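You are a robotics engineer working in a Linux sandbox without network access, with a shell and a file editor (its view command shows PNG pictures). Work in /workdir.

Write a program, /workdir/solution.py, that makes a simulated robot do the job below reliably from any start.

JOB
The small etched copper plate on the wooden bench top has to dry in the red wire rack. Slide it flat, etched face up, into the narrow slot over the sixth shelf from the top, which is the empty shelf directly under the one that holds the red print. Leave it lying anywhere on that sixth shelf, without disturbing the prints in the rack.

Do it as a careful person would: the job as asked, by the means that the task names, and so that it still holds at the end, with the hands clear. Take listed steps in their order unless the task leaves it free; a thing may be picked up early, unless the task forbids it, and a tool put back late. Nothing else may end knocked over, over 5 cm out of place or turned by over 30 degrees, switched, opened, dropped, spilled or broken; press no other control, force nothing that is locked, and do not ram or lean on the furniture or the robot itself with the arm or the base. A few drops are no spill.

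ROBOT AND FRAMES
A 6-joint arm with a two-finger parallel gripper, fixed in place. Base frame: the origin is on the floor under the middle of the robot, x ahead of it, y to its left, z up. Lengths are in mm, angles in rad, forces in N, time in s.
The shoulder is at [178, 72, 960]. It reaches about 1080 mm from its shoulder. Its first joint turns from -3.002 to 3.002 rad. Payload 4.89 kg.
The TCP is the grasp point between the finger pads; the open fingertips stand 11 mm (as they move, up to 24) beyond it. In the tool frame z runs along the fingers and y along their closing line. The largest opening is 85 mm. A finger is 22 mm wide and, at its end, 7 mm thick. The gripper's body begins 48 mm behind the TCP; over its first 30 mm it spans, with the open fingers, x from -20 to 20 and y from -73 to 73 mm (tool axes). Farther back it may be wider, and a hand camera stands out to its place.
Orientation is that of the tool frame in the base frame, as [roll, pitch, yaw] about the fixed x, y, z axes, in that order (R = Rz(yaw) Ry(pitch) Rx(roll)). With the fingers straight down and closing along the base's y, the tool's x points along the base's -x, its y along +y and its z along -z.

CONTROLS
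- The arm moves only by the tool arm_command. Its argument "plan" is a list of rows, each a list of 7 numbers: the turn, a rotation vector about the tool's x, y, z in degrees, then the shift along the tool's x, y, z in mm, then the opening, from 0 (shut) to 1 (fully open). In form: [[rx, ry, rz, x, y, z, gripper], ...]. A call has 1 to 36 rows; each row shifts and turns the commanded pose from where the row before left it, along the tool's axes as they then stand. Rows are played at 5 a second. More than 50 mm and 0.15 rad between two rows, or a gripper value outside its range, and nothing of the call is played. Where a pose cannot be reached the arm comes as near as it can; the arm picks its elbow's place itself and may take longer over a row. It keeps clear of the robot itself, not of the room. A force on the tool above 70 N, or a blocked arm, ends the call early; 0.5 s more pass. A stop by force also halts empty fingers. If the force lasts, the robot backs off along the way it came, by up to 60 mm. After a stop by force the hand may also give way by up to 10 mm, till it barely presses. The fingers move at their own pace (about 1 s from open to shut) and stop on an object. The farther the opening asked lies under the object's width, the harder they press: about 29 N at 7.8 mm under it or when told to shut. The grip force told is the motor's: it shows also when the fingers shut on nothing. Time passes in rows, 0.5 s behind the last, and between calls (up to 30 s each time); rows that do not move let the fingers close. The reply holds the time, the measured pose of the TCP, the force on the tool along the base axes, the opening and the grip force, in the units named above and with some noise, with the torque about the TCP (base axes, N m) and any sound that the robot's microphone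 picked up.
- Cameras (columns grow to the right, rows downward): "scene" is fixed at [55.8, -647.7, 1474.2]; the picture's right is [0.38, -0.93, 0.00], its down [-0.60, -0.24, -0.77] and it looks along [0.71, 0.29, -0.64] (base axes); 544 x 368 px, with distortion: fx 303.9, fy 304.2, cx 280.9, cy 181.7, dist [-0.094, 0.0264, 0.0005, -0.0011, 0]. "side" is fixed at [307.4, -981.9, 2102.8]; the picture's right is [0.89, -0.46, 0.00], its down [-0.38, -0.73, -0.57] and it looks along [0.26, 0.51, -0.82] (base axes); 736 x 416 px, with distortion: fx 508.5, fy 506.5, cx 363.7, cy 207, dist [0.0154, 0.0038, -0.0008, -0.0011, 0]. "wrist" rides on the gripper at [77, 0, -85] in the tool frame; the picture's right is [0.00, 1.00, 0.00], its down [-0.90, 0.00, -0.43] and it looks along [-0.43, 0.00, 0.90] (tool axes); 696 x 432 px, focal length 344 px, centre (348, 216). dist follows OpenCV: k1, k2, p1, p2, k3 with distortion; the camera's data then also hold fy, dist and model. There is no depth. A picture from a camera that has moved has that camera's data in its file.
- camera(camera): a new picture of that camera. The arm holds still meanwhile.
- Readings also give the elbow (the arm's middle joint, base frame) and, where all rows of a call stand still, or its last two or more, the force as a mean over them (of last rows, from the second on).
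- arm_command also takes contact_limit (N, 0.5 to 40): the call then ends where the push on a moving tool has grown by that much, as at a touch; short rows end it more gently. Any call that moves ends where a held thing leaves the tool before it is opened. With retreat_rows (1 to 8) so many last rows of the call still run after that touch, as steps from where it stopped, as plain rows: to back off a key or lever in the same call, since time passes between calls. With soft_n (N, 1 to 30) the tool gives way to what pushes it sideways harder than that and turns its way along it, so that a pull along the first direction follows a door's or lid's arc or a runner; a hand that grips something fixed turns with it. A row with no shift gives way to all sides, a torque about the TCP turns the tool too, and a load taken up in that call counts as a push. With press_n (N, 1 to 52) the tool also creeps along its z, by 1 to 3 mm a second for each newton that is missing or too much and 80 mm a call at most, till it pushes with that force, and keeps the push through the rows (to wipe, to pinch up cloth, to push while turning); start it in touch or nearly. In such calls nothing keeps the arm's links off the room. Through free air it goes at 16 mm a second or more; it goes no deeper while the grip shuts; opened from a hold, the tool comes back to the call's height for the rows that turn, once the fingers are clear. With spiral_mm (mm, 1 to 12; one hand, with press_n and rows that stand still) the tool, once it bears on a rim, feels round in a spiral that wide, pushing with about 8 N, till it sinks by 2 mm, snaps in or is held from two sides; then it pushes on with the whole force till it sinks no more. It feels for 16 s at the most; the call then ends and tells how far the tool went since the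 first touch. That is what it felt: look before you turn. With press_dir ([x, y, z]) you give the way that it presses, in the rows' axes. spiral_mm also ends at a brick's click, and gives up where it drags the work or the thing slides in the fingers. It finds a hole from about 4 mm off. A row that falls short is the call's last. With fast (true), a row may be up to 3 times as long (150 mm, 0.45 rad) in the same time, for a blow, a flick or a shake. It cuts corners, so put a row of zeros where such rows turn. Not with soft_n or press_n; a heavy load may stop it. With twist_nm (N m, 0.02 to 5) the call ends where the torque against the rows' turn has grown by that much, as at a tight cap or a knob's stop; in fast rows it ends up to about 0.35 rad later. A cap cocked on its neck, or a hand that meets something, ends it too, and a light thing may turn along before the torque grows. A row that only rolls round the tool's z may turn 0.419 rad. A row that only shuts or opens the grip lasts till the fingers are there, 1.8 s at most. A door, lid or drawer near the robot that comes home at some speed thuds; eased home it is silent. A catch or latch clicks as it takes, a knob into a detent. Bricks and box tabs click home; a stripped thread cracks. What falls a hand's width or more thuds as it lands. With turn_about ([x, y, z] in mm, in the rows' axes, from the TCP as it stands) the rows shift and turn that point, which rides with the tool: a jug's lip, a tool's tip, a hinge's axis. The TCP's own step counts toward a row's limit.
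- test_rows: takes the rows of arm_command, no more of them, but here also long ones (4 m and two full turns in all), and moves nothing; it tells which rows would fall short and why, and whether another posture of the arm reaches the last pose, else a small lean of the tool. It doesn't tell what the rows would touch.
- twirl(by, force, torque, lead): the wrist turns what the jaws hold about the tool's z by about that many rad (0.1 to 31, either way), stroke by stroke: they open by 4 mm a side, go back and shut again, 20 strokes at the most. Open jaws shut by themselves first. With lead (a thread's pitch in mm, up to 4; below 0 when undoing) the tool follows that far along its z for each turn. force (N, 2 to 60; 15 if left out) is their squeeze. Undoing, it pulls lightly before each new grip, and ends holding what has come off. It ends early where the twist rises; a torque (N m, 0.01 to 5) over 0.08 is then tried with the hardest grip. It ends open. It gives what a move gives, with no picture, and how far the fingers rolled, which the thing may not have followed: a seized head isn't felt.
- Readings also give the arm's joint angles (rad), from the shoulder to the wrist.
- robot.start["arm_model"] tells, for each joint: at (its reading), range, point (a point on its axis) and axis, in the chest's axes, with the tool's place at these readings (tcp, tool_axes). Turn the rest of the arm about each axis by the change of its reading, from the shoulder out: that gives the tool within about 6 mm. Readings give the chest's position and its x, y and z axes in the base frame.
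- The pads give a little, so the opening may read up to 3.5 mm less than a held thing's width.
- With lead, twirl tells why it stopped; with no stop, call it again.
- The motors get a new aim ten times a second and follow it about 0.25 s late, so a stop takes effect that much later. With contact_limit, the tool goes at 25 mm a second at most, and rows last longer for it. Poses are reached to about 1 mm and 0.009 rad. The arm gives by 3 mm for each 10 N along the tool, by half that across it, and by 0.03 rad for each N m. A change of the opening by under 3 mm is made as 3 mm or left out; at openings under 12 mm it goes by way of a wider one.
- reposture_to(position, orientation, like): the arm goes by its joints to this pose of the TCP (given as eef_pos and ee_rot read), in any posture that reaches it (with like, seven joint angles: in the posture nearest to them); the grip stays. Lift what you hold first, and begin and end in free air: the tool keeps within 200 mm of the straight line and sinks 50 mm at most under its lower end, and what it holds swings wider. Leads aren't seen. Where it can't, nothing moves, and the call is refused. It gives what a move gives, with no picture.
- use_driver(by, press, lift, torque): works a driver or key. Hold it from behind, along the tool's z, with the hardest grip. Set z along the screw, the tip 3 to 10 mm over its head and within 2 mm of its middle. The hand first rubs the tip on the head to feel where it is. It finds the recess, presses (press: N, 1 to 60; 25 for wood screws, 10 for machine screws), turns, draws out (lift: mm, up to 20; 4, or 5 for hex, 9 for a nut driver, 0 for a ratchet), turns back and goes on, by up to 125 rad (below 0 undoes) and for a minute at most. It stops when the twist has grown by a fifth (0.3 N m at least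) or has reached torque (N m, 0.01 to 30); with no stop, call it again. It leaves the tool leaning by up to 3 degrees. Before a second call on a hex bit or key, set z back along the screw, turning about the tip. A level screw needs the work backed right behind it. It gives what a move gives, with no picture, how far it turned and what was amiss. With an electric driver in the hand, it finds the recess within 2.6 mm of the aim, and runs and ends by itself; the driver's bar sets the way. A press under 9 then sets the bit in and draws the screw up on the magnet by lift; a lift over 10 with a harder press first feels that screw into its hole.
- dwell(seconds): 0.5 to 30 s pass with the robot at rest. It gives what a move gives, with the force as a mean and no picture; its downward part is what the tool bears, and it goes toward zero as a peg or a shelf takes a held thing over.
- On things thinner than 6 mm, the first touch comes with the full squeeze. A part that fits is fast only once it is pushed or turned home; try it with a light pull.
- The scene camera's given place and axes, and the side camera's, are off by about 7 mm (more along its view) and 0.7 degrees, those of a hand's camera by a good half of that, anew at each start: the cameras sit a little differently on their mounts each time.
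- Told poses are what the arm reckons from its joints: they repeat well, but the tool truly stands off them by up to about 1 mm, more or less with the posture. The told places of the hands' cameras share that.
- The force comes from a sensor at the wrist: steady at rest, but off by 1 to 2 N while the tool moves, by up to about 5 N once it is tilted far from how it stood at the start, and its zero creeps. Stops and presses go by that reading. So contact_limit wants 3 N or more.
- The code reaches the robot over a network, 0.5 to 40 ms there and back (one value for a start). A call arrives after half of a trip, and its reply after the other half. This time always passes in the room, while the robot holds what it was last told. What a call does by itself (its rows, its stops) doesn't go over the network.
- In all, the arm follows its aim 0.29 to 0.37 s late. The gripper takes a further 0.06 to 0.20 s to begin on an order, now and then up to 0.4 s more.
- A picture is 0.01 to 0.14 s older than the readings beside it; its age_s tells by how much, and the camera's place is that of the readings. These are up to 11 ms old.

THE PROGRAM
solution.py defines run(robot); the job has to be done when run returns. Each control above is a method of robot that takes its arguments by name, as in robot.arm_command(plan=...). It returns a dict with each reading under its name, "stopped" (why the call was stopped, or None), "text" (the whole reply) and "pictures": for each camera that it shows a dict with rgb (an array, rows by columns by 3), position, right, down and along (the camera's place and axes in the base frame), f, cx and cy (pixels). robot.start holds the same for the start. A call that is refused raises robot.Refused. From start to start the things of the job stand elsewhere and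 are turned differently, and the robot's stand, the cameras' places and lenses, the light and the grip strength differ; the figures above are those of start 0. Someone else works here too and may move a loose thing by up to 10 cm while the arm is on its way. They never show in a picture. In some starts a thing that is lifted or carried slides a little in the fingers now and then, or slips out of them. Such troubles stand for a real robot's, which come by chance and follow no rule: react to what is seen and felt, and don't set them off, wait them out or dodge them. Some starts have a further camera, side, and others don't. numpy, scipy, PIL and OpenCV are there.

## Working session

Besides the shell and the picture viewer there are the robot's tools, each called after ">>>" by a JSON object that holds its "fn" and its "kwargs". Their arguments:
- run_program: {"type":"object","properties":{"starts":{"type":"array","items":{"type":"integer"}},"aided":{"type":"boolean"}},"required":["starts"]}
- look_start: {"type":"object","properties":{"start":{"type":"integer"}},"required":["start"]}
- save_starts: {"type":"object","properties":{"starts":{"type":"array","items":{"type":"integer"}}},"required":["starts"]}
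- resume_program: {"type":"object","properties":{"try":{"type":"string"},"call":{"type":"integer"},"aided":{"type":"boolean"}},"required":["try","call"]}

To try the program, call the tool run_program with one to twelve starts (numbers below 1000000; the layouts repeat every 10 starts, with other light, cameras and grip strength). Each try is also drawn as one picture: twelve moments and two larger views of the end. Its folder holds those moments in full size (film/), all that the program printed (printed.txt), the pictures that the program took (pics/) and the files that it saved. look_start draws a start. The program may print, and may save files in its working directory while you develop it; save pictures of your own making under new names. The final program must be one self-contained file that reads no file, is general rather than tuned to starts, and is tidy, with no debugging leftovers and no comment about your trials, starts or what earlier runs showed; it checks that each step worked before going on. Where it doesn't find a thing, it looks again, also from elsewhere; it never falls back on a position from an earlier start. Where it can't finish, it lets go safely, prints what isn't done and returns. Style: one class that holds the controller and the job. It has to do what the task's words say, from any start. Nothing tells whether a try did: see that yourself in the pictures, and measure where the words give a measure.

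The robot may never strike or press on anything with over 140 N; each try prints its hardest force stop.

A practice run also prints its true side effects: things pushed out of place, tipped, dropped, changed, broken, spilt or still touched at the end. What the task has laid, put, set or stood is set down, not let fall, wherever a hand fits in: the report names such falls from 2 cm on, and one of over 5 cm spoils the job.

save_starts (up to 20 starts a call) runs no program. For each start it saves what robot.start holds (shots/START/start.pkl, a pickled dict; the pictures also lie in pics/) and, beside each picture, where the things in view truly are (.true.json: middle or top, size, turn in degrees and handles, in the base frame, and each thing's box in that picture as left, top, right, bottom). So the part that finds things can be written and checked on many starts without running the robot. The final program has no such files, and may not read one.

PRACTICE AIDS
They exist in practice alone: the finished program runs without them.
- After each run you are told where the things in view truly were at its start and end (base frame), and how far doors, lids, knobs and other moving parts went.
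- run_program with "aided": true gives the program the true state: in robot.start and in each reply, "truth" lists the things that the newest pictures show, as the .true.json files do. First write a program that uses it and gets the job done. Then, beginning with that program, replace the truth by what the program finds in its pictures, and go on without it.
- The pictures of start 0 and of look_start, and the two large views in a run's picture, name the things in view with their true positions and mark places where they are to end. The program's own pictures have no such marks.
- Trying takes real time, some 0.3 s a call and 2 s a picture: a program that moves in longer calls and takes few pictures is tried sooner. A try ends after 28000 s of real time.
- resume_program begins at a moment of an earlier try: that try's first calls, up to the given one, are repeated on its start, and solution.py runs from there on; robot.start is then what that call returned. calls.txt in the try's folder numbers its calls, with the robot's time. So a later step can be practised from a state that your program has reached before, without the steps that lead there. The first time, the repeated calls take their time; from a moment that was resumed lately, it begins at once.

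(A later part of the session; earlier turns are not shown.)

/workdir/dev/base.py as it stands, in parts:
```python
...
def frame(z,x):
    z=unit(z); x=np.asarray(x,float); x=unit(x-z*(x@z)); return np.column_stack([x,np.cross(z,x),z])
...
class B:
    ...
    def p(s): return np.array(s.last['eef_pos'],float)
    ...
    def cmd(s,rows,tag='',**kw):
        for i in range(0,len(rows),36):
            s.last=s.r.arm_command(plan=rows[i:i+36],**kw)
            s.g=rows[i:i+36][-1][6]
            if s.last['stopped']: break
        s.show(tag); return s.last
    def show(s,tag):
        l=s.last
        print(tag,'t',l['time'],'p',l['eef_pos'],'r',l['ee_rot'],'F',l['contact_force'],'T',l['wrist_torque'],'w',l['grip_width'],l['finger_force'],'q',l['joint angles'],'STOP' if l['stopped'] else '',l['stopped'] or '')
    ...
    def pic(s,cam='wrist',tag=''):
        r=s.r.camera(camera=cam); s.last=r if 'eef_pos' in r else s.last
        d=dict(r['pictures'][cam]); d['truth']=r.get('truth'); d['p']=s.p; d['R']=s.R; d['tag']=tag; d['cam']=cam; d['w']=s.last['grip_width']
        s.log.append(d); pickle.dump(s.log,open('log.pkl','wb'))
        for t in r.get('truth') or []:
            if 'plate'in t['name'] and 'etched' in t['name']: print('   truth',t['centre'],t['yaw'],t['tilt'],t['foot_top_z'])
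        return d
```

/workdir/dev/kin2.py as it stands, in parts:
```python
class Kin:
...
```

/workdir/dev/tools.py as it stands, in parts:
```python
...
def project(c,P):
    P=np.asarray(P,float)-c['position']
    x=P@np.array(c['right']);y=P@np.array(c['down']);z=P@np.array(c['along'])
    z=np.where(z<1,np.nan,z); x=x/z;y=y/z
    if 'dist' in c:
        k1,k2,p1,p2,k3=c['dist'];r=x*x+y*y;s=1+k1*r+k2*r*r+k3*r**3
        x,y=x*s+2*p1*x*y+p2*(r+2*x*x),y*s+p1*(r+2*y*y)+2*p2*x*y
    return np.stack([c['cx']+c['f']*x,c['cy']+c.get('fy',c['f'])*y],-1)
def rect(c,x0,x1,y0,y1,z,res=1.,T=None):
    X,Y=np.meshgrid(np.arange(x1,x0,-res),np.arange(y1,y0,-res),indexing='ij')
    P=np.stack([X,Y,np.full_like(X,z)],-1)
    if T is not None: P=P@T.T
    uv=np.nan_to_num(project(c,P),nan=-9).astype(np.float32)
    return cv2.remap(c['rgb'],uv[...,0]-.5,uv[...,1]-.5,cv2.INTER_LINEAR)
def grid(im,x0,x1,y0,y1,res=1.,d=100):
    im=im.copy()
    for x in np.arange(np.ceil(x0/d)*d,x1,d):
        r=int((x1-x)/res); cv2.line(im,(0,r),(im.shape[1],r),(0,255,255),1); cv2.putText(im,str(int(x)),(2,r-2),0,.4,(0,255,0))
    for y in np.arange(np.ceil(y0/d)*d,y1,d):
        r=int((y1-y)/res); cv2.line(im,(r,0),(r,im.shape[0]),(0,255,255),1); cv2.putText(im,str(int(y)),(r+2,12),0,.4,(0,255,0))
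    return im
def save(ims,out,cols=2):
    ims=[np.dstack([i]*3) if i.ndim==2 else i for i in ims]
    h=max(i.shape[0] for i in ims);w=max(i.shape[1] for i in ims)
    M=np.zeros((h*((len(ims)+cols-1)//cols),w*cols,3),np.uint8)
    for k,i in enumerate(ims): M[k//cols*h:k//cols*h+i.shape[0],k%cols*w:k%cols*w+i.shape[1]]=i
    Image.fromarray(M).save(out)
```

>>> {"fn": "run_program", "kwargs": {"starts": [20,21,22,23,24,25,26,27,28,29], "aided": true}}

```text
start 20: the program ran to its end; ended at 11 s after 9 calls; force stops 0; side effects: none; picture: runs/008_start20/film.png
truly, at the start (base frame, mm): etched plate middle [517.0, -641.0, 881.0], turned 64.0 degrees; mounted print middle [830.0, -57.0, 1065.0], turned -83.0 degrees; mounted print middle [830.0, -47.0, 1320.0], turned -88.0 degrees; mounted print middle [830.0, 22.0, 1150.0], turned -87.0 degrees
truly, at the end (base frame, mm): etched plate middle [517.0, -641.0, 881.0], turned 64.0 degrees
 t 1.6 p [356.5, -166.5, 1240.0] r [-3.14, 0.352, 2.63] F [1.2, -0.9, -1.4] T [0.07, 0.11, -0.01] w 0.0 27.5 q [-1.061, -0.62, 0.0, 1.85, 1.536, 1.391, -0.52]  
 t 4.9 p [230.4, 293.3, 1241.1] r [-3.138, 0.353, -2.102] F [1.0, 0.5, -0.7] T [-0.01, 0.11, 0.02] w 0.0 27.8 q [0.496, -0.62, 0.0, 1.847, 1.534, 1.393, -0.517]  
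   truth [517.0, -641.0, 881.0] 64.0 0 [880.0, 883.0]
 t 7.3 p [401.4, -0.7, 1238.3] r [3.136, 0.341, 3.141] F [0.8, -0.4, -0.9] T [0.04, 0.07, 0.0] w 0.0 28.4 q [-0.548, -0.607, 0.0, 1.843, 1.527, 1.391, -0.522]  
   truth [517.0, -641.0, 881.0] 64.0 0 [880.0, 883.0]
 t 9.7 p [230.2, -294.5, 1240.5] r [3.14, 0.351, 2.096] F [0.1, -0.8, -0.2] T [0.09, 0.02, 0.0] w 0.0 28.0 q [-1.599, -0.618, 0.0, 1.845, 1.529, 1.388, -0.525]  
   truth [517.0, -641.0, 881.0] 64.0 0 [880.0, 883.0]
 t 11.2 p [90.8, -337.8, 1239.9] r [3.136, 0.351, 1.662] F [0.4, -0.2, -0.6] T [-0.01, 0.04, -0.02] w 0.0 28.3 q [-2.035, -0.62, 0.0, 1.847, 1.527, 1.384, -0.529]  
   truth [517.0, -641.0, 881.0] 64.0 0 [880.0, 883.0]

start 21: the program ran to its end; ended at 10 s after 9 calls; force stops 0; side effects: none; picture: runs/008_start21/film.png
truly, at the start (base frame, mm): etched plate middle [609.0, -605.0, 881.0], turned 96.0 degrees
truly, at the end (base frame, mm): etched plate middle [609.0, -605.0, 881.0], turned 96.0 degrees
 t 2.7 p [173.1, -319.9, 1239.8] r [3.14, 0.353, 1.909] F [-0.3, -0.9, 0.3] T [0.15, -0.02, 0.07] w 0.0 29.3 q [-1.782, -0.62, 0.0, 1.85, 1.532, 1.389, -0.522]  
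 t 3.7 p [113.0, -335.5, 1240.9] r [-3.136, 0.349, 1.731] F [-0.1, -0.1, 0.8] T [0.06, 0.01, 0.03] w 0.0 29.3 q [-1.96, -0.616, 0.0, 1.845, 1.532, 1.395, -0.522]  
   truth [609.0, -605.0, 881.0] 96.0 0 [880.0, 883.0]
 t 4.6 p [113.3, -335.5, 1240.9] r [-3.134, 0.349, 1.731] F [0.0, -0.2, 1.0] T [0.09, 0.01, 0.05] w 0.0 29.2 q [-1.958, -0.616, 0.0, 1.845, 1.534, 1.398, -0.52]  
   truth [609.0, -605.0, 881.0] 96.0 0 [880.0, 883.0]
 t 7.6 p [399.8, 0.2, 1241.2] r [3.14, 0.358, 3.136] F [-0.3, 0.0, 0.3] T [0.01, -0.07, 0.0] w 0.0 28.9 q [-0.553, -0.621, 0.0, 1.848, 1.536, 1.386, -0.52]  
   truth [609.0, -605.0, 881.0] 96.0 0 [880.0, 883.0]
 t 10.1 p [229.6, 292.8, 1241.1] r [3.14, 0.354, -2.094] F [0.2, -0.7, -0.1] T [0.11, -0.02, -0.01] w 0.0 29.4 q [0.49, -0.623, 0.0, 1.847, 1.529, 1.386, -0.529]  
   truth [609.0, -605.0, 881.0] 96.0 0 [880.0, 883.0]

start 22: the program ran to its end; ended at 9 s after 9 calls; force stops 0; side effects: none; picture: runs/008_start22/film.png
truly, at the start (base frame, mm): etched plate middle [172.0, -854.0, 881.0], turned -46.0 degrees; drying rack sixth leaf top top [700.0, -601.0, 979.0], turned -135.0 degrees; mounted print middle [624.0, -620.0, 1320.0], turned -133.0 degrees
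truly, at the end (base frame, mm): etched plate middle [172.0, -854.0, 881.0], turned -46.0 degrees; drying rack sixth leaf top top [700.0, -601.0, 979.0], turned -135.0 degrees; measuring jug middle [431.0, 530.0, 952.0], turned -45.0 degrees
 t 2.2 p [236.9, -290.6, 1239.2] r [3.136, 0.349, 2.11] F [0.3, -0.5, -0.1] T [0.08, 0.02, -0.01] w 0.0 16.5 q [-1.574, -0.616, 0.0, 1.847, 1.531, 1.388, -0.517]  
 t 3.1 p [204.3, -308.2, 1240.8] r [3.142, 0.348, 2.01] F [0.2, 0.0, 0.0] T [0.02, 0.03, -0.03] w 0.0 16.7 q [-1.681, -0.614, 0.0, 1.843, 1.529, 1.393, -0.522]  
   truth [172.0, -854.0, 881.0] -46.0 0 [880.0, 883.0]
 t 3.9 p [202.1, -308.0, 1240.7] r [-3.14, 0.348, 2.01] F [0.5, -0.3, -0.1] T [0.05, 0.06, -0.04] w 0.0 16.4 q [-1.688, -0.616, 0.0, 1.843, 1.527, 1.393, -0.529]  
   truth [172.0, -854.0, 881.0] -46.0 0 [880.0, 883.0]
 t 6.5 p [400.3, -0.0, 1239.4] r [-3.136, 0.349, 3.14] F [-0.1, -0.2, -0.2] T [0.04, -0.04, 0.01] w 0.0 16.6 q [-0.539, -0.614, 0.0, 1.848, 1.539, 1.4, -0.511]  
   truth [172.0, -854.0, 881.0] -46.0 0 [880.0, 883.0]
 t 8.9 p [231.4, 292.5, 1239.7] r [3.141, 0.351, -2.103] F [0.0, 0.7, 0.4] T [-0.12, -0.01, 0.0] w 0.0 16.4 q [0.489, -0.62, 0.0, 1.85, 1.532, 1.389, -0.522]  
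   truth [172.0, -854.0, 881.0] -46.0 0 [880.0, 883.0]

start 23: the program ran to its end; ended at 12 s after 9 calls; force stops 0; side effects: none; picture: runs/008_start23/film.png
truly, at the start (base frame, mm): etched plate middle [789.0, -148.0, 881.0], turned -173.0 degrees; drying rack sixth leaf top top [566.0, 594.0, 979.0], turned -45.0 degrees
truly, at the end (base frame, mm): etched plate middle [789.0, -148.0, 881.0], turned -173.0 degrees; drying rack sixth leaf top top [566.0, 594.0, 979.0], turned -45.0 degrees
 t 1.6 p [371.0, -137.1, 1239.4] r [3.14, 0.354, 2.723] F [1.1, 0.9, 0.0] T [-0.07, 0.19, -0.06] w 0.0 31.4 q [-0.967, -0.62, 0.0, 1.85, 1.536, 1.388, -0.52]  
 t 5.0 p [231.7, 292.9, 1240.8] r [3.141, 0.349, -2.103] F [0.2, 1.0, 0.3] T [-0.13, 0.08, 0.0] w 0.0 31.9 q [0.492, -0.616, 0.0, 1.845, 1.529, 1.391, -0.52]  
   truth [789.0, -148.0, 881.0] -173.0 0 [880.0, 883.0]
 t 7.5 p [400.2, -0.7, 1239.6] r [3.141, 0.344, -3.138] F [0.5, 1.1, -0.2] T [-0.09, 0.11, -0.07] w 0.0 31.2 q [-0.548, -0.613, 0.0, 1.845, 1.529, 1.393, -0.525]  
   truth [789.0, -148.0, 881.0] -173.0 0 [880.0, 883.0]
 t 10.1 p [229.4, -294.2, 1239.3] r [3.135, 0.353, 2.094] F [0.9, 0.8, -0.1] T [-0.1, 0.13, -0.06] w 0.0 31.8 q [-1.606, -0.62, 0.0, 1.85, 1.527, 1.381, -0.531]  
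   truth [789.0, -148.0, 881.0] -173.0 0 [880.0, 883.0]
 t 11.9 p [47.5, -338.3, 1240.1] r [-3.14, 0.353, 1.531] F [1.9, -0.4, 0.4] T [0.08, 0.25, -0.09] w 0.0 31.9 q [-2.157, -0.621, 0.0, 1.85, 1.534, 1.393, -0.518]  
   truth [789.0, -148.0, 881.0] -173.0 0 [880.0, 883.0]

start 24: the program ran to its end; ended at 11 s after 9 calls; force stops 0; side effects: none; picture: runs/008_start24/film.png
truly, at the start (base frame, mm): etched plate middle [524.0, -688.0, 881.0], turned -173.0 degrees; drying rack sixth leaf top top [870.0, 70.0, 979.0], turned -90.0 degrees; mounted print middle [830.0, -6.0, 1065.0], turned -83.0 degrees; mounted print middle [830.0, 4.0, 1320.0], turned -88.0 degrees
truly, at the end (base frame, mm): etched plate middle [524.0, -688.0, 881.0], turned -173.0 degrees; drying rack sixth leaf top top [870.0, 70.0, 979.0], turned -90.0 degrees
 t 1.8 p [353.1, -172.2, 1240.0] r [-3.14, 0.349, 2.611] F [0.9, -0.6, -0.1] T [0.05, 0.11, 0.0] w 0.0 26.6 q [-1.077, -0.616, 0.0, 1.847, 1.532, 1.395, -0.518]  
 t 4.3 p [104.8, -337.0, 1239.4] r [3.142, 0.345, 1.701] F [0.2, 0.6, -0.3] T [-0.09, 0.0, 0.01] w 0.0 26.5 q [-1.984, -0.614, 0.0, 1.847, 1.531, 1.393, -0.52]  
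   truth [524.0, -688.0, 881.0] -173.0 0 [880.0, 883.0]
 t 5.2 p [104.9, -336.9, 1239.4] r [3.14, 0.347, 1.701] F [-0.3, 0.6, -0.1] T [-0.08, -0.04, 0.01] w 0.0 26.3 q [-1.986, -0.614, 0.0, 1.847, 1.529, 1.393, -0.52]  
   truth [524.0, -688.0, 881.0] -173.0 0 [880.0, 883.0]
 t 8.2 p [398.8, 1.0, 1239.0] r [-3.14, 0.349, 3.14] F [1.1, -1.0, -0.2] T [0.13, 0.11, 0.07] w 0.0 26.6 q [-0.545, -0.62, 0.0, 1.85, 1.534, 1.395, -0.515]  
   truth [524.0, -688.0, 881.0] -173.0 0 [880.0, 883.0]
 t 10.7 p [230.5, 292.2, 1240.1] r [-3.14, 0.353, -2.1] F [0.8, -1.0, -0.2] T [0.16, 0.1, 0.05] w 0.0 26.4 q [0.49, -0.621, 0.0, 1.85, 1.531, 1.391, -0.524]  
   truth [524.0, -688.0, 881.0] -173.0 0 [880.0, 883.0]

start 25: the program ran to its end; ended at 10 s after 9 calls; force stops 0; side effects: none; picture: runs/008_start25/film.png
truly, at the start (base frame, mm): etched plate middle [566.0, -555.0, 881.0], turned -118.0 degrees; drying rack sixth leaf top top [870.0, 20.0, 979.0], turned -90.0 degrees; mounted print middle [830.0, 22.0, 1150.0], turned -87.0 degrees; mounted print middle [830.0, -46.0, 1320.0], turned -88.0 degrees; drying rack third leaf middle [878.0, 20.0, 1230.0], turned to -0.0 degrees (shut 0.0, open 40.0); drying rack fourth leaf middle [878.0, 20.0, 1145.0], turned to -0.0 degrees (shut 0.0, open 40.0); mounted print middle [830.0, -56.0, 1065.0], turned -83.0 degrees; drying rack second leaf middle [878.0, 20.0, 1315.0], turned to -0.0 degrees (shut 0.0, open 40.0); drying rack fifth leaf middle [878.0, 20.0, 1060.0], turned to -0.0 degrees (shut 0.0, open 40.0); drying rack first leaf middle [878.0, 20.0, 1400.0], turned to -0.0 degrees (shut 0.0, open 40.0); drying rack sixth leaf middle [878.0, 20.0, 975.0], turned to -0.0 degrees (shut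 0.0, open 40.0); mounted print middle [830.0, 71.0, 895.0], turned -96.0 degrees; drying rack seventh leaf middle [878.0, 20.0, 890.0], turned to -0.0 degrees (shut 0.0, open 40.0)
truly, at the end (base frame, mm): etched plate middle [566.0, -555.0, 881.0], turned -118.0 degrees
truly, parts that move: drying rack third leaf turns from 0 (shut) to 40 (open) degrees: -0 at the start, -0 to -0 on the way, -0 at the end; drying rack fourth leaf turns from 0 (shut) to 40 (open) degrees: -0 at the start, -0 to -0 on the way, -0 at the end; drying rack second leaf turns from 0 (shut) to 40 (open) degrees: -0 at the start, -0 to -0 on the way, -0 at the end; drying rack fifth leaf turns from 0 (shut) to 40 (open) degrees: -0 at the start, -0 to -0 on the way, -0 at the end; drying rack first leaf turns from 0 (shut) to 40 (open) degrees: -0 at the start, -0 to -0 on the way, -0 at the end; drying rack sixth leaf turns from 0 (shut) to 40 (open) degrees: -0 at the start, -0 to -0 on the way, -0 at the end; drying rack seventh leaf turns from 0 (shut) to 40 (open) degrees: -0 at the start, -0 to -0 on the way, -0 at the end
 t 1.6 p [395.5, 53.4, 1239.9] r [3.142, 0.351, -2.984] F [-0.1, 1.3, 0.6] T [-0.18, -0.03, -0.05] w 0.0 33.0 q [-0.391, -0.618, 0.0, 1.848, 1.532, 1.391, -0.522]  
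 t 3.9 p [232.6, 292.5, 1239.8] r [-3.141, 0.351, -2.105] F [-0.6, 0.6, 0.3] T [-0.09, -0.03, -0.03] w 0.0 33.3 q [0.487, -0.618, 0.0, 1.848, 1.532, 1.389, -0.522]  
   truth [566.0, -555.0, 881.0] -118.0 0 [880.0, 883.0]
 t 6.4 p [400.1, -0.3, 1240.4] r [3.138, 0.351, -3.14] F [-0.5, 2.1, 0.5] T [-0.32, -0.04, -0.1] w 0.0 32.6 q [-0.553, -0.616, 0.0, 1.847, 1.529, 1.386, -0.529]  
   truth [566.0, -555.0, 881.0] -118.0 0 [880.0, 883.0]
 t 8.9 p [229.8, -294.6, 1241.8] r [-3.136, 0.351, 2.098] F [0.4, 0.4, 0.4] T [-0.03, 0.02, -0.01] w 0.0 32.9 q [-1.593, -0.616, 0.0, 1.843, 1.532, 1.395, -0.52]  
   truth [566.0, -555.0, 881.0] -118.0 0 [880.0, 883.0]
 t 10.5 p [99.2, -335.9, 1240.1] r [3.14, 0.351, 1.682] F [0.5, 0.0, 0.5] T [0.03, 0.05, -0.02] w 0.0 33.1 q [-2.007, -0.621, 0.0, 1.848, 1.529, 1.389, -0.52]  
   truth [566.0, -555.0, 881.0] -118.0 0 [880.0, 883.0]

start 26: the program ran to its end; ended at 9 s after 9 calls; force stops 0; side effects: none; picture: runs/008_start26/film.png
truly, at the start (base frame, mm): etched plate middle [49.0, -747.0, 881.0], turned -103.0 degrees; mounted print middle [625.0, -549.0, 1320.0], turned -133.0 degrees; mounted print middle [673.0, -501.0, 1150.0], turned -132.0 degrees; mounted print middle [618.0, -556.0, 1065.0], turned -128.0 degrees; drying rack third leaf middle [706.0, -536.0, 1230.0], turned to -0.0 degrees (shut 0.0, open 40.0); drying rack fourth leaf middle [706.0, -536.0, 1145.0], turned to -0.0 degrees (shut 0.0, open 40.0); drying rack second leaf middle [706.0, -536.0, 1315.0], turned to -0.0 degrees (shut 0.0, open 40.0); drying rack fifth leaf middle [706.0, -536.0, 1060.0], turned to -0.0 degrees (shut 0.0, open 40.0)
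truly, at the end (base frame, mm): etched plate middle [49.0, -747.0, 881.0], turned -103.0 degrees
truly, parts that move: drying rack third leaf turns from 0 (shut) to 40 (open) degrees: -0 at the start, -0 to -0 on the way, -0 at the end; drying rack fourth leaf turns from 0 (shut) to 40 (open) degrees: -0 at the start, -0 to -0 on the way, -0 at the end; drying rack second leaf turns from 0 (shut) to 40 (open) degrees: -0 at the start, -0 to -0 on the way, -0 at the end; drying rack fifth leaf turns from 0 (shut) to 40 (open) degrees: -0 at the start, -0 to -0 on the way, -0 at the end
 t 2.1 p [279.0, -260.3, 1240.2] r [3.142, 0.351, 2.269] F [0.0, 0.3, 0.3] T [0.0, 0.01, -0.04] w 0.0 26.6 q [-1.419, -0.616, 0.0, 1.847, 1.532, 1.391, -0.518]  
 t 3.3 p [209.7, -305.0, 1239.7] r [-3.14, 0.346, 2.033] F [0.4, 0.6, 0.8] T [-0.03, 0.07, -0.05] w 0.0 27.2 q [-1.662, -0.614, 0.0, 1.845, 1.529, 1.393, -0.527]  
   truth [49.0, -747.0, 881.0] -103.0 0 [880.0, 883.0]
 t 4.1 p [209.8, -305.0, 1239.7] r [-3.138, 0.345, 2.035] F [0.1, 0.4, 0.8] T [0.0, 0.02, -0.02] w 0.0 26.8 q [-1.66, -0.614, 0.0, 1.845, 1.529, 1.395, -0.527]  
   truth [49.0, -747.0, 881.0] -103.0 0 [880.0, 883.0]
 t 6.7 p [401.6, 0.7, 1240.4] r [-3.138, 0.354, 3.135] F [0.2, -0.2, 0.0] T [0.01, 0.01, 0.0] w 0.0 27.1 q [-0.539, -0.614, 0.0, 1.848, 1.543, 1.398, -0.504]  
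   truth [49.0, -747.0, 881.0] -103.0 0 [880.0, 883.0]
 t 9.2 p [230.3, 291.8, 1240.4] r [-3.138, 0.351, -2.098] F [0.0, -0.8, -0.3] T [0.09, -0.01, 0.02] w 0.0 26.6 q [0.492, -0.623, 0.0, 1.848, 1.531, 1.393, -0.524]  
   truth [49.0, -747.0, 881.0] -103.0 0 [880.0, 883.0]

start 27: the program ran to its end; ended at 11 s after 9 calls; force stops 0; side effects: none; picture: runs/008_start27/film.png
truly, at the start (base frame, mm): etched plate middle [708.0, -597.0, 881.0], turned 179.0 degrees; drying rack sixth leaf top top [870.0, 70.0, 979.0], turned -90.0 degrees; mounted print middle [830.0, 4.0, 1320.0], turned -88.0 degrees; mounted print middle [830.0, -6.0, 1065.0], turned -83.0 degrees; mounted print middle [830.0, 72.0, 1150.0], turned -87.0 degrees; drying rack third leaf middle [878.0, 70.0, 1230.0], turned to -0.0 degrees (shut 0.0, open 40.0); drying rack fourth leaf middle [878.0, 70.0, 1145.0], turned to -0.0 degrees (shut 0.0, open 40.0); drying rack second leaf middle [878.0, 70.0, 1315.0], turned to -0.0 degrees (shut 0.0, open 40.0); drying rack fifth leaf middle [878.0, 70.0, 1060.0], turned to -0.0 degrees (shut 0.0, open 40.0); drying rack first leaf middle [878.0, 70.0, 1400.0], turned to -0.0 degrees (shut 0.0, open 40.0)
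truly, at the end (base frame, mm): etched plate middle [708.0, -597.0, 881.0], turned 179.0 degrees; drying rack sixth leaf top top [870.0, 70.0, 979.0], turned -90.0 degrees
truly, parts that move: drying rack third leaf turns from 0 (shut) to 40 (open) degrees: -0 at the start, -0 to -0 on the way, -0 at the end; drying rack fourth leaf turns from 0 (shut) to 40 (open) degrees: -0 at the start, -0 to -0 on the way, -0 at the end; drying rack second leaf turns from 0 (shut) to 40 (open) degrees: -0 at the start, -0 to -0 on the way, -0 at the end; drying rack fifth leaf turns from 0 (shut) to 40 (open) degrees: -0 at the start, -0 to -0 on the way, -0 at the end; drying rack first leaf turns from 0 (shut) to 40 (open) degrees: -0 at the start, -0 to -0 on the way, -0 at the end
 t 1.5 p [393.6, -63.4, 1239.7] r [-3.142, 0.351, 2.951] F [0.9, 0.1, -0.2] T [0.0, 0.15, 0.01] w 0.0 25.3 q [-0.737, -0.618, 0.0, 1.848, 1.534, 1.391, -0.518]  
 t 4.4 p [230.9, 292.9, 1240.4] r [-3.14, 0.349, -2.101] F [0.7, 0.9, -0.1] T [-0.11, 0.12, 0.02] w 0.0 25.4 q [0.494, -0.618, 0.0, 1.847, 1.531, 1.395, -0.518]  
   truth [708.0, -597.0, 881.0] 179.0 0 [880.0, 883.0]
 t 6.9 p [400.9, 0.0, 1238.6] r [3.14, 0.346, -3.133] F [0.4, 1.2, -0.4] T [-0.16, 0.06, -0.03] w 0.0 25.5 q [-0.548, -0.613, 0.0, 1.847, 1.531, 1.389, -0.529]  
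   truth [708.0, -597.0, 881.0] 179.0 0 [880.0, 883.0]
 t 9.6 p [228.0, -293.3, 1240.8] r [-3.141, 0.352, 2.087] F [0.8, 0.1, 0.2] T [-0.01, 0.13, -0.02] w 0.0 25.7 q [-1.604, -0.623, 0.0, 1.848, 1.529, 1.389, -0.524]  
   truth [708.0, -597.0, 881.0] 179.0 0 [880.0, 883.0]
 t 11.3 p [60.1, -339.5, 1239.7] r [3.141, 0.353, 1.576] F [2.1, -0.1, 0.9] T [0.06, 0.28, -0.1] w 0.0 25.3 q [-2.122, -0.62, 0.0, 1.85, 1.532, 1.388, -0.529]  
   truth [708.0, -597.0, 881.0] 179.0 0 [880.0, 883.0]

start 28: the program ran to its end; ended at 5 s after 9 calls; force stops 0; side effects: none; picture: runs/008_start28/film.png
truly, at the start (base frame, mm): etched plate middle [10.0, -847.0, 881.0], turned -133.0 degrees; mounted print middle [625.0, -620.0, 1320.0], turned -133.0 degrees
truly, at the end (base frame, mm): etched plate middle [10.0, -847.0, 881.0], turned -133.0 degrees
 t 1.5 p [240.8, -364.5, 1255.8] r [-3.089, 0.145, 2.688] F [-0.6, 0.6, 0.4] T [-0.07, -0.07, -0.05] w 0.0 21.7 q [-1.51, -0.304, 0.0, 1.569, 1.384, 1.471, -1.045]  
 t 2.3 p [240.8, -364.4, 1255.7] r [-3.088, 0.145, 2.688] F [-0.6, 1.4, 0.3] T [-0.18, -0.09, -0.05] w 0.0 27.5 q [-1.508, -0.304, 0.0, 1.569, 1.384, 1.471, -1.045]  
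   truth [10.0, -847.0, 881.0] -133.0 0 [880.0, 883.0]
 t 3.2 p [240.8, -364.4, 1255.7] r [-3.088, 0.145, 2.688] F [-0.5, 0.6, 0.3] T [-0.07, -0.07, -0.04] w 0.0 27.5 q [-1.508, -0.302, 0.0, 1.569, 1.384, 1.471, -1.045]  
   truth [10.0, -847.0, 881.0] -133.0 0 [880.0, 883.0]
 t 4.0 p [240.8, -364.4, 1255.7] r [-3.088, 0.145, 2.688] F [-0.9, 1.4, 0.2] T [-0.19, -0.13, -0.05] w 0.0 27.7 q [-1.508, -0.304, 0.0, 1.569, 1.384, 1.471, -1.045]  
   truth [10.0, -847.0, 881.0] -133.0 0 [880.0, 883.0]
 t 4.9 p [240.8, -364.4, 1255.7] r [-3.088, 0.145, 2.688] F [-0.7, 1.3, 0.3] T [-0.17, -0.09, -0.06] w 0.0 27.2 q [-1.508, -0.304, 0.0, 1.569, 1.384, 1.471, -1.045]  
   truth [10.0, -847.0, 881.0] -133.0 0 [880.0, 883.0]

start 29: the program ran to its end; ended at 10 s after 9 calls; force stops 0; side effects: none; picture: runs/008_start29/film.png
truly, at the start (base frame, mm): etched plate middle [622.0, -414.0, 881.0], turned -168.0 degrees
truly, at the end (base frame, mm): etched plate middle [622.0, -414.0, 881.0], turned -168.0 degrees
 t 1.7 p [342.2, 189.9, 1239.6] r [-3.142, 0.351, -2.555] F [-0.4, -1.4, 0.3] T [0.17, -0.03, 0.03] w 0.0 23.9 q [0.045, -0.618, 0.0, 1.85, 1.536, 1.391, -0.515]  
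 t 3.1 p [231.3, 291.8, 1240.2] r [3.14, 0.347, -2.101] F [-0.8, -0.7, 0.2] T [0.08, -0.09, -0.03] w 0.0 23.5 q [0.489, -0.618, 0.0, 1.845, 1.525, 1.391, -0.525]  
   truth [622.0, -414.0, 881.0] -168.0 0 [880.0, 883.0]
 t 5.5 p [400.6, -0.3, 1239.7] r [3.136, 0.354, -3.14] F [-0.2, -1.7, 1.4] T [0.21, 0.05, 0.08] w 0.0 24.0 q [-0.557, -0.618, 0.0, 1.85, 1.532, 1.381, -0.531]  
   truth [622.0, -414.0, 881.0] -168.0 0 [880.0, 883.0]
 t 8.0 p [229.1, -293.8, 1242.1] r [3.142, 0.352, 2.096] F [0.5, -1.3, 1.3] T [0.23, 0.1, 0.0] w 0.0 24.0 q [-1.6, -0.62, 0.0, 1.843, 1.527, 1.389, -0.527]  
   truth [622.0, -414.0, 881.0] -168.0 0 [880.0, 883.0]
 t 9.9 p [45.8, -338.7, 1240.6] r [-3.136, 0.353, 1.531] F [0.3, 0.1, 0.1] T [0.0, 0.03, -0.01] w 0.0 23.3 q [-2.161, -0.62, 0.0, 1.848, 1.534, 1.395, -0.52]  
   truth [622.0, -414.0, 881.0] -168.0 0 [880.0, 883.0]
```

```bash
cd /workdir; cat >> dev/base.py <<'E'
import builtins
_f=None
def print(*a):
    global _f
    if _f is None: _f=open('out.txt','w')
    builtins.print(*a,file=_f,flush=True)
E
cat > dev/e7.py <<'E'
def survey_pose(b,bear,rad=340,z=1240,pitch=.35):
    e=np.array([np.cos(bear),np.sin(bear),0.])
    return np.array([60,0,z])+e*rad, frame(e*np.sin(pitch)-np.array([0,0,np.cos(pitch)]),-e)
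def run(robot):
    b=B(robot); k=Kin(robot.start)
    b.show('start')
    b0=np.arctan2(b.p[1],b.p[0]-60)
    rows=b.rows([survey_pose(b,b0)],g=0)
    print(robot.test_rows(plan=rows))
    r=b.cmd(rows); print(r['text'])
    rows=b.rows([survey_pose(b,-2.1)],g=0)
    print(robot.test_rows(plan=rows))
    r=b.cmd(rows); print(r['text'])
    b.pic('scene'); b.pic('side')
E
cat dev/base.py dev/kin2.py dev/e7.py > solution.py
```

```text
(no output)
```

>>> {"fn": "run_program", "kwargs": {"starts": [28], "aided": true}}

```text
start 28: the program ran to its end; ended at 2 s after 6 calls; force stops 0; side effects: none; picture: runs/009_start28/film.png
truly, at the start (base frame, mm): etched plate middle [10.0, -847.0, 881.0], turned -133.0 degrees; mounted print middle [625.0, -620.0, 1320.0], turned -133.0 degrees
truly, at the end (base frame, mm): etched plate middle [10.0, -847.0, 881.0], turned -133.0 degrees
```

```bash
cd /workdir; cut -c1-700 runs/009_start28/out.txt | grep -vE "^(chest|wrist_t|grip_w|finger_f|contact_f|time)"; cd dev; python3 -c "
from tools import *
L=pickle.load(open('../runs/009_start28/log.pkl','rb'))
print([d['position'] for d in L])
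save([d['rgb'] for d in L],'../pics/m.png',2)
"
```

```text
start t 0.0 p [262.0, -407.3, 1267.4] r [3.141, 0.0, -3.142] F [0.0, 0.0, 0.0] T [0.0, 0.0, 0.0] w 85.3 0.1 q [-1.41, -0.087, 0.0, 1.33, 1.244, 1.571, -1.41]  
{'stopped': None, 'text': "would fall short: row 4, 5, 6, 7, 8, 9 (row 4: the arm would meet the robot's body; short by 3.0 mm and 0.035 rad; another posture of the arm reaches the last pose)", 'would fall short': "row 4, 5, 6, 7, 8, 9 (row 4: the arm would meet the robot's body; short by 3.0 mm and 0.035 rad; another posture of the arm reaches the last pose)", 'truth': [{'name': 'etched plate', 'centre': [10.0, -847.0, 881.0], 'size': [100.0, 130.0, 3.0], 'yaw': -133.0, 'tilt': 0, 'foot_top_z': [880.0, 883.0]}, {'name': 'mounted print', 'centre': [625.0, -620.0, 1320.0], 'size': [200.0, 260.0, 3.0], 'yaw': -133.0, 'tilt': 0, 'foot_top_z': [1319.0, 1322.0]}], 'pictures': {}}
 t 1.5 p [240.3, -364.7, 1255.8] r [-3.094, 0.145, 2.685] F [-1.1, 0.5, 0.4] T [-0.05, -0.17, -0.03] w 0.0 23.5 q [-1.511, -0.3, 0.0, 1.566, 1.379, 1.468, -1.047]  
eef_pos: [240.3, -364.7, 1255.8]
ee_rot: [-3.094, 0.145, 2.685]
joint angles: [-1.511, -0.3, 0.0, 1.566, 1.379, 1.468, -1.047]
elbow: [60.1, 126.1, 1366.1]
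out of reach, approached as far as the arm can: row 4 (row 4: the arm would meet the robot's body; short by 3.0 mm and 0.035 rad)
joints allow a turn about the tool's z of: [4.014, -1.92]
{'stopped': None, 'text': "would fall short: row 1, 2, 3, 4, 5, 6, 7, 8, 9 (row 1: the arm would meet the robot's body; short by 30.0 mm and 0.14 rad; no clear posture reaches the last pose from here; it does with the tool turned by [-0.14, 0.489, -0.122] rad about the base axes)", 'would fall short': "row 1, 2, 3, 4, 5, 6, 7, 8, 9 (row 1: the arm would meet the robot's body; short by 30.0 mm and 0.14 rad; no clear posture reaches the last pose from here; it does with the tool turned by [-0.14, 0.489, -0.122] rad about the base axes)", 'truth': [{'name': 'etched plate', 'centre': [10.0, -847.0, 881.0], 'size': [100.0, 130.0, 3.0], 'yaw': -133.0, 'tilt': 0, 'foot_top_z': [880.0, 883.0]}], 'pi
 t 2.3 p [240.4, -364.8, 1255.8] r [-3.095, 0.143, 2.686] F [-0.6, 1.0, 0.2] T [-0.11, -0.09, -0.04] w 0.0 27.5 q [-1.511, -0.3, 0.0, 1.566, 1.377, 1.47, -1.047]  
eef_pos: [240.4, -364.8, 1255.8]
ee_rot: [-3.095, 0.143, 2.686]
joint angles: [-1.511, -0.3, 0.0, 1.566, 1.377, 1.47, -1.047]
elbow: [60.1, 126.1, 1366.1]
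out of reach, approached as far as the arm can: row 1 (row 1: the arm would meet the robot's body; short by 30.0 mm and 0.14 rad)
joints allow a turn about the tool's z of: [4.014, -1.92]
   truth [10.0, -847.0, 881.0] -133.0 0 [880.0, 883.0]
   truth [10.0, -847.0, 881.0] -133.0 0 [880.0, 883.0]
[array([  51.6, -648. , 1631.8]), array([-146.9, -800.7, 1852.5])]
```

View /workdir/pics/m.png

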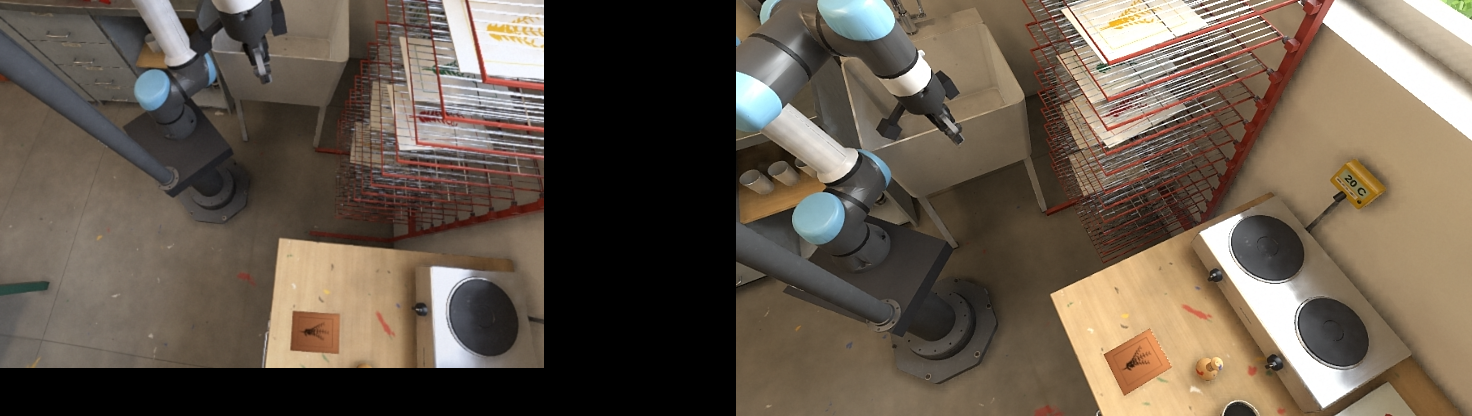

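```bash
cd /workdir/dev; python3 -c "
from tools import *
ims=[]
L=pickle.load(open('../runs/009_start28/log.pkl','rb'))
for d in L: ims.append(grid(rect(d,-400,300,-400,400,800,2),-400,300,-400,400,2))
for s in range(20):
    d=pickle.load(open(f'../shots/{s}/start.pkl','rb'))
    for cam in ('scene','side'):
        c=d['pictures'][cam]; uv=project(c,[[-130,-130,800],[-130,130,800]])
        h,w=c['rgb'].shape[:2]
        if np.all(uv>15) and np.all(uv<[w-15,h-15]) and len(ims)<20:
            im=grid(rect(c,-400,300,-400,400,800,2),-400,300,-400,400,2); cv2.putText(im,f'{s} {cam}',(20,40),0,.7,(255,255,0),2); ims.append(im)
save(ims,'../pics/m.png',5)
"
```

```text
(no output)
```

View /workdir/pics/m.png

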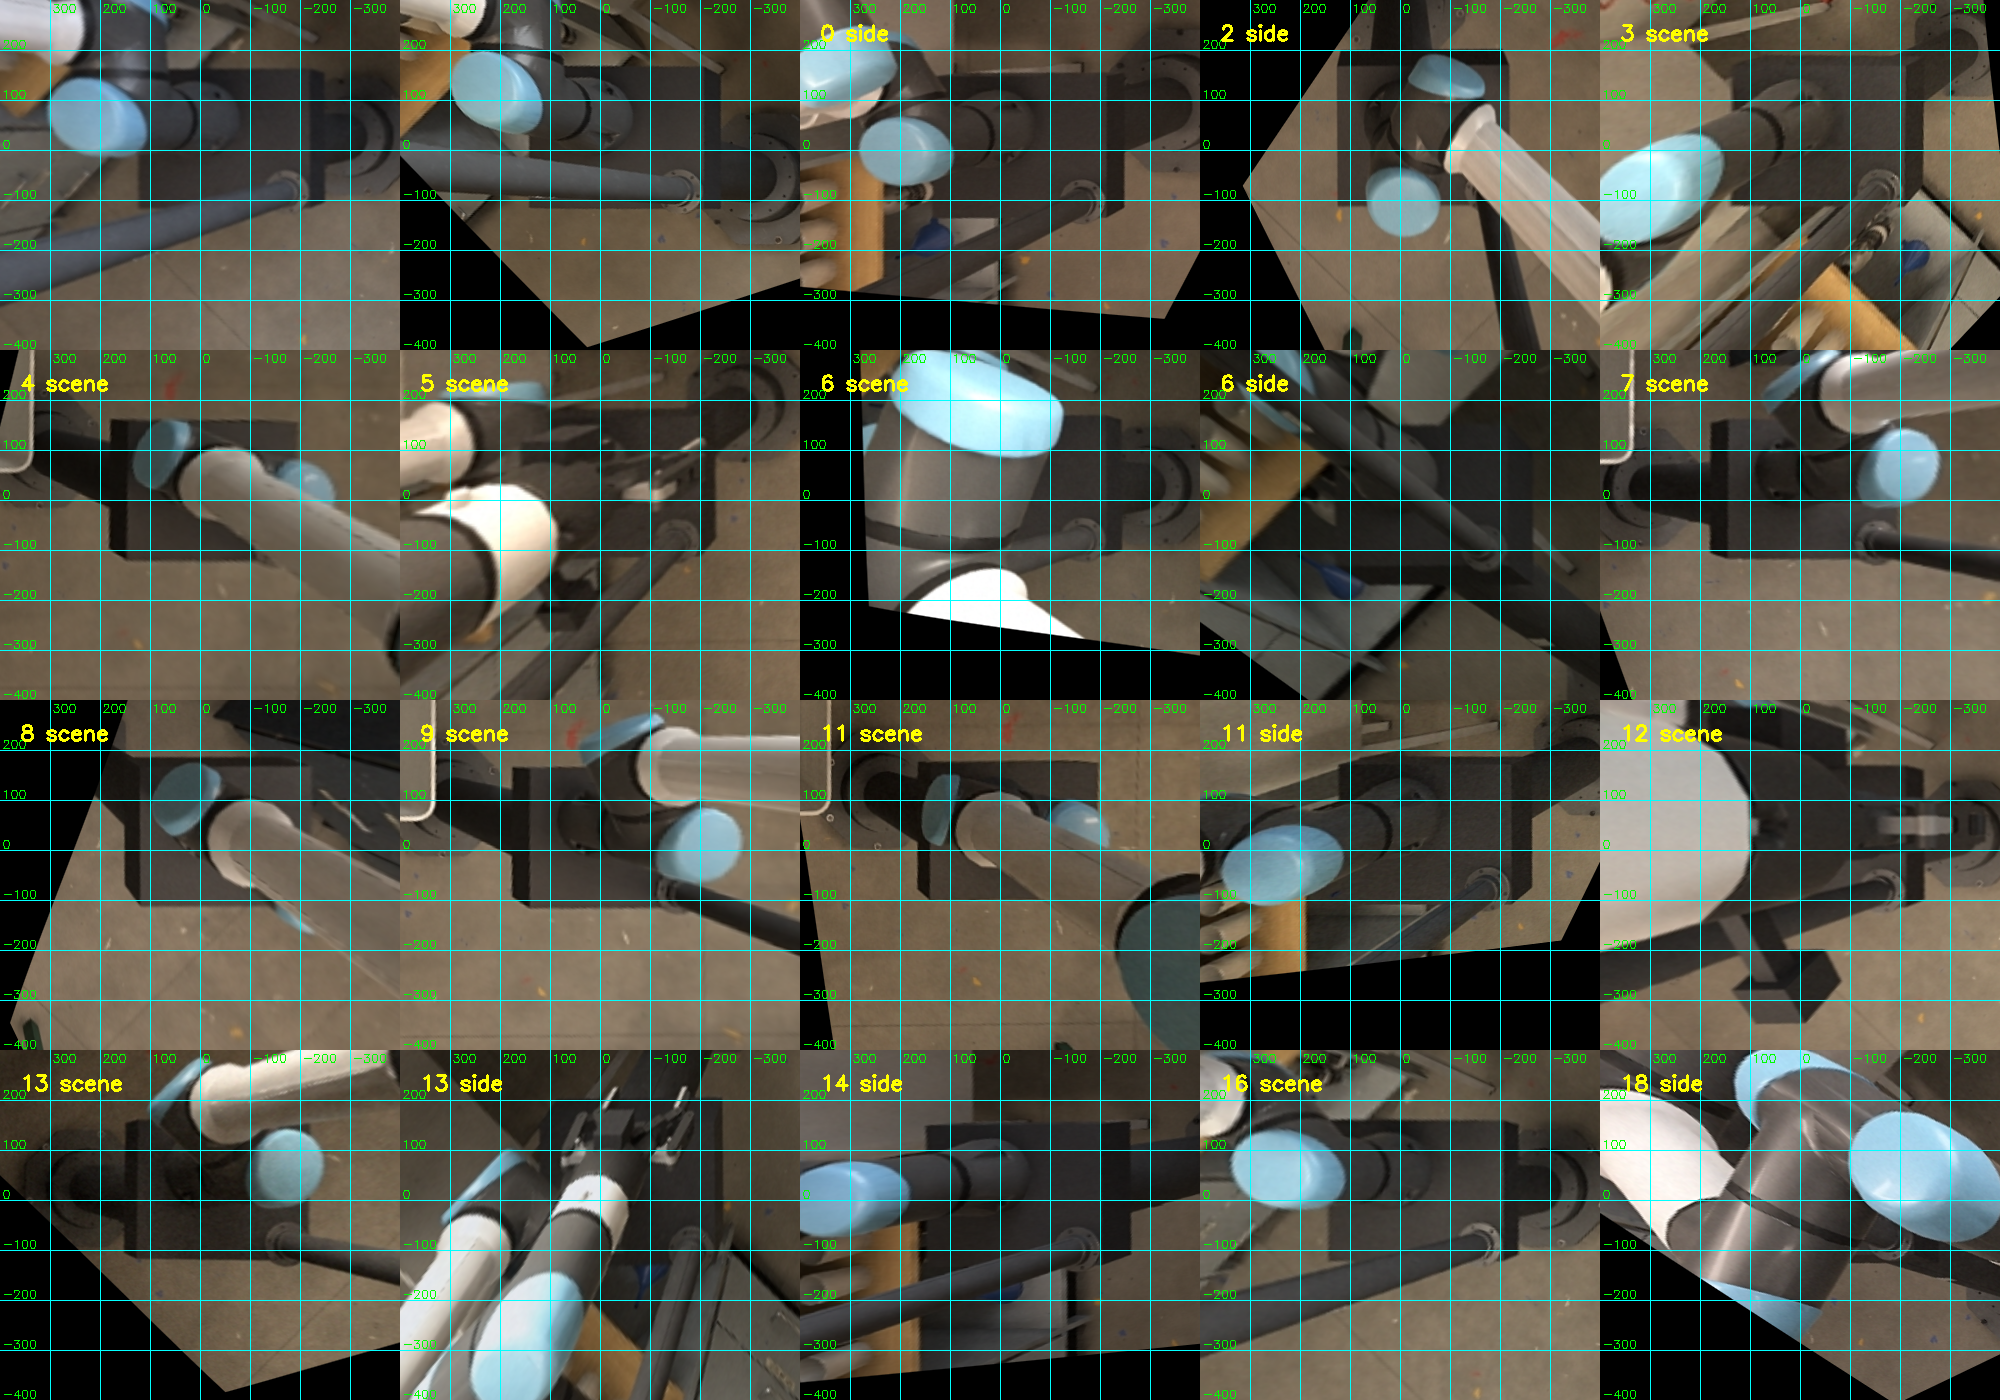

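```bash
cd /workdir/dev; python3 -c "
from tools import *
ims=[]
for s in range(20):
    d=pickle.load(open(f'../shots/{s}/start.pkl','rb'))
    for cam in ('scene','side'):
        c=d['pictures'][cam]; uv=project(c,[[-80,-160,z] for z in (1300,1400,1500,1600,1700)])
        h,w=c['rgb'].shape[:2]
        if np.all(uv[1]>15) and np.all(uv[1]<[w-15,h-15]):
            im=c['rgb'].copy()
            for u in uv:
                if np.isfinite(u).all(): cv2.circle(im,tuple(u.astype(int)),2,(0,255,0),-1)
            u=uv[2].astype(int); im=cv2.copyMakeBorder(im,200,200,200,200,0)[u[1]+200-80:u[1]+200+80,u[0]+200-100:u[0]+200+100]
            if im.size==0: continue
            im=cv2.resize(im,None,fx=1.6,fy=1.6); cv2.putText(im,f'{s} {cam}',(20,40),0,.7,(255,255,0),2); ims.append(im)
save(ims,'../pics/m.png',5)
ims=[]
for s in (20,22,23,26):
    L=pickle.load(open(f'../runs/008_start{s}/log.pkl','rb'))
    ims+=[cv2.resize(d['rgb'],None,fx=.65,fy=.65,interpolation=cv2.INTER_AREA) for d in L]
save(ims,'../pics/m2.png',4)
"
```

```text
(no output)
```

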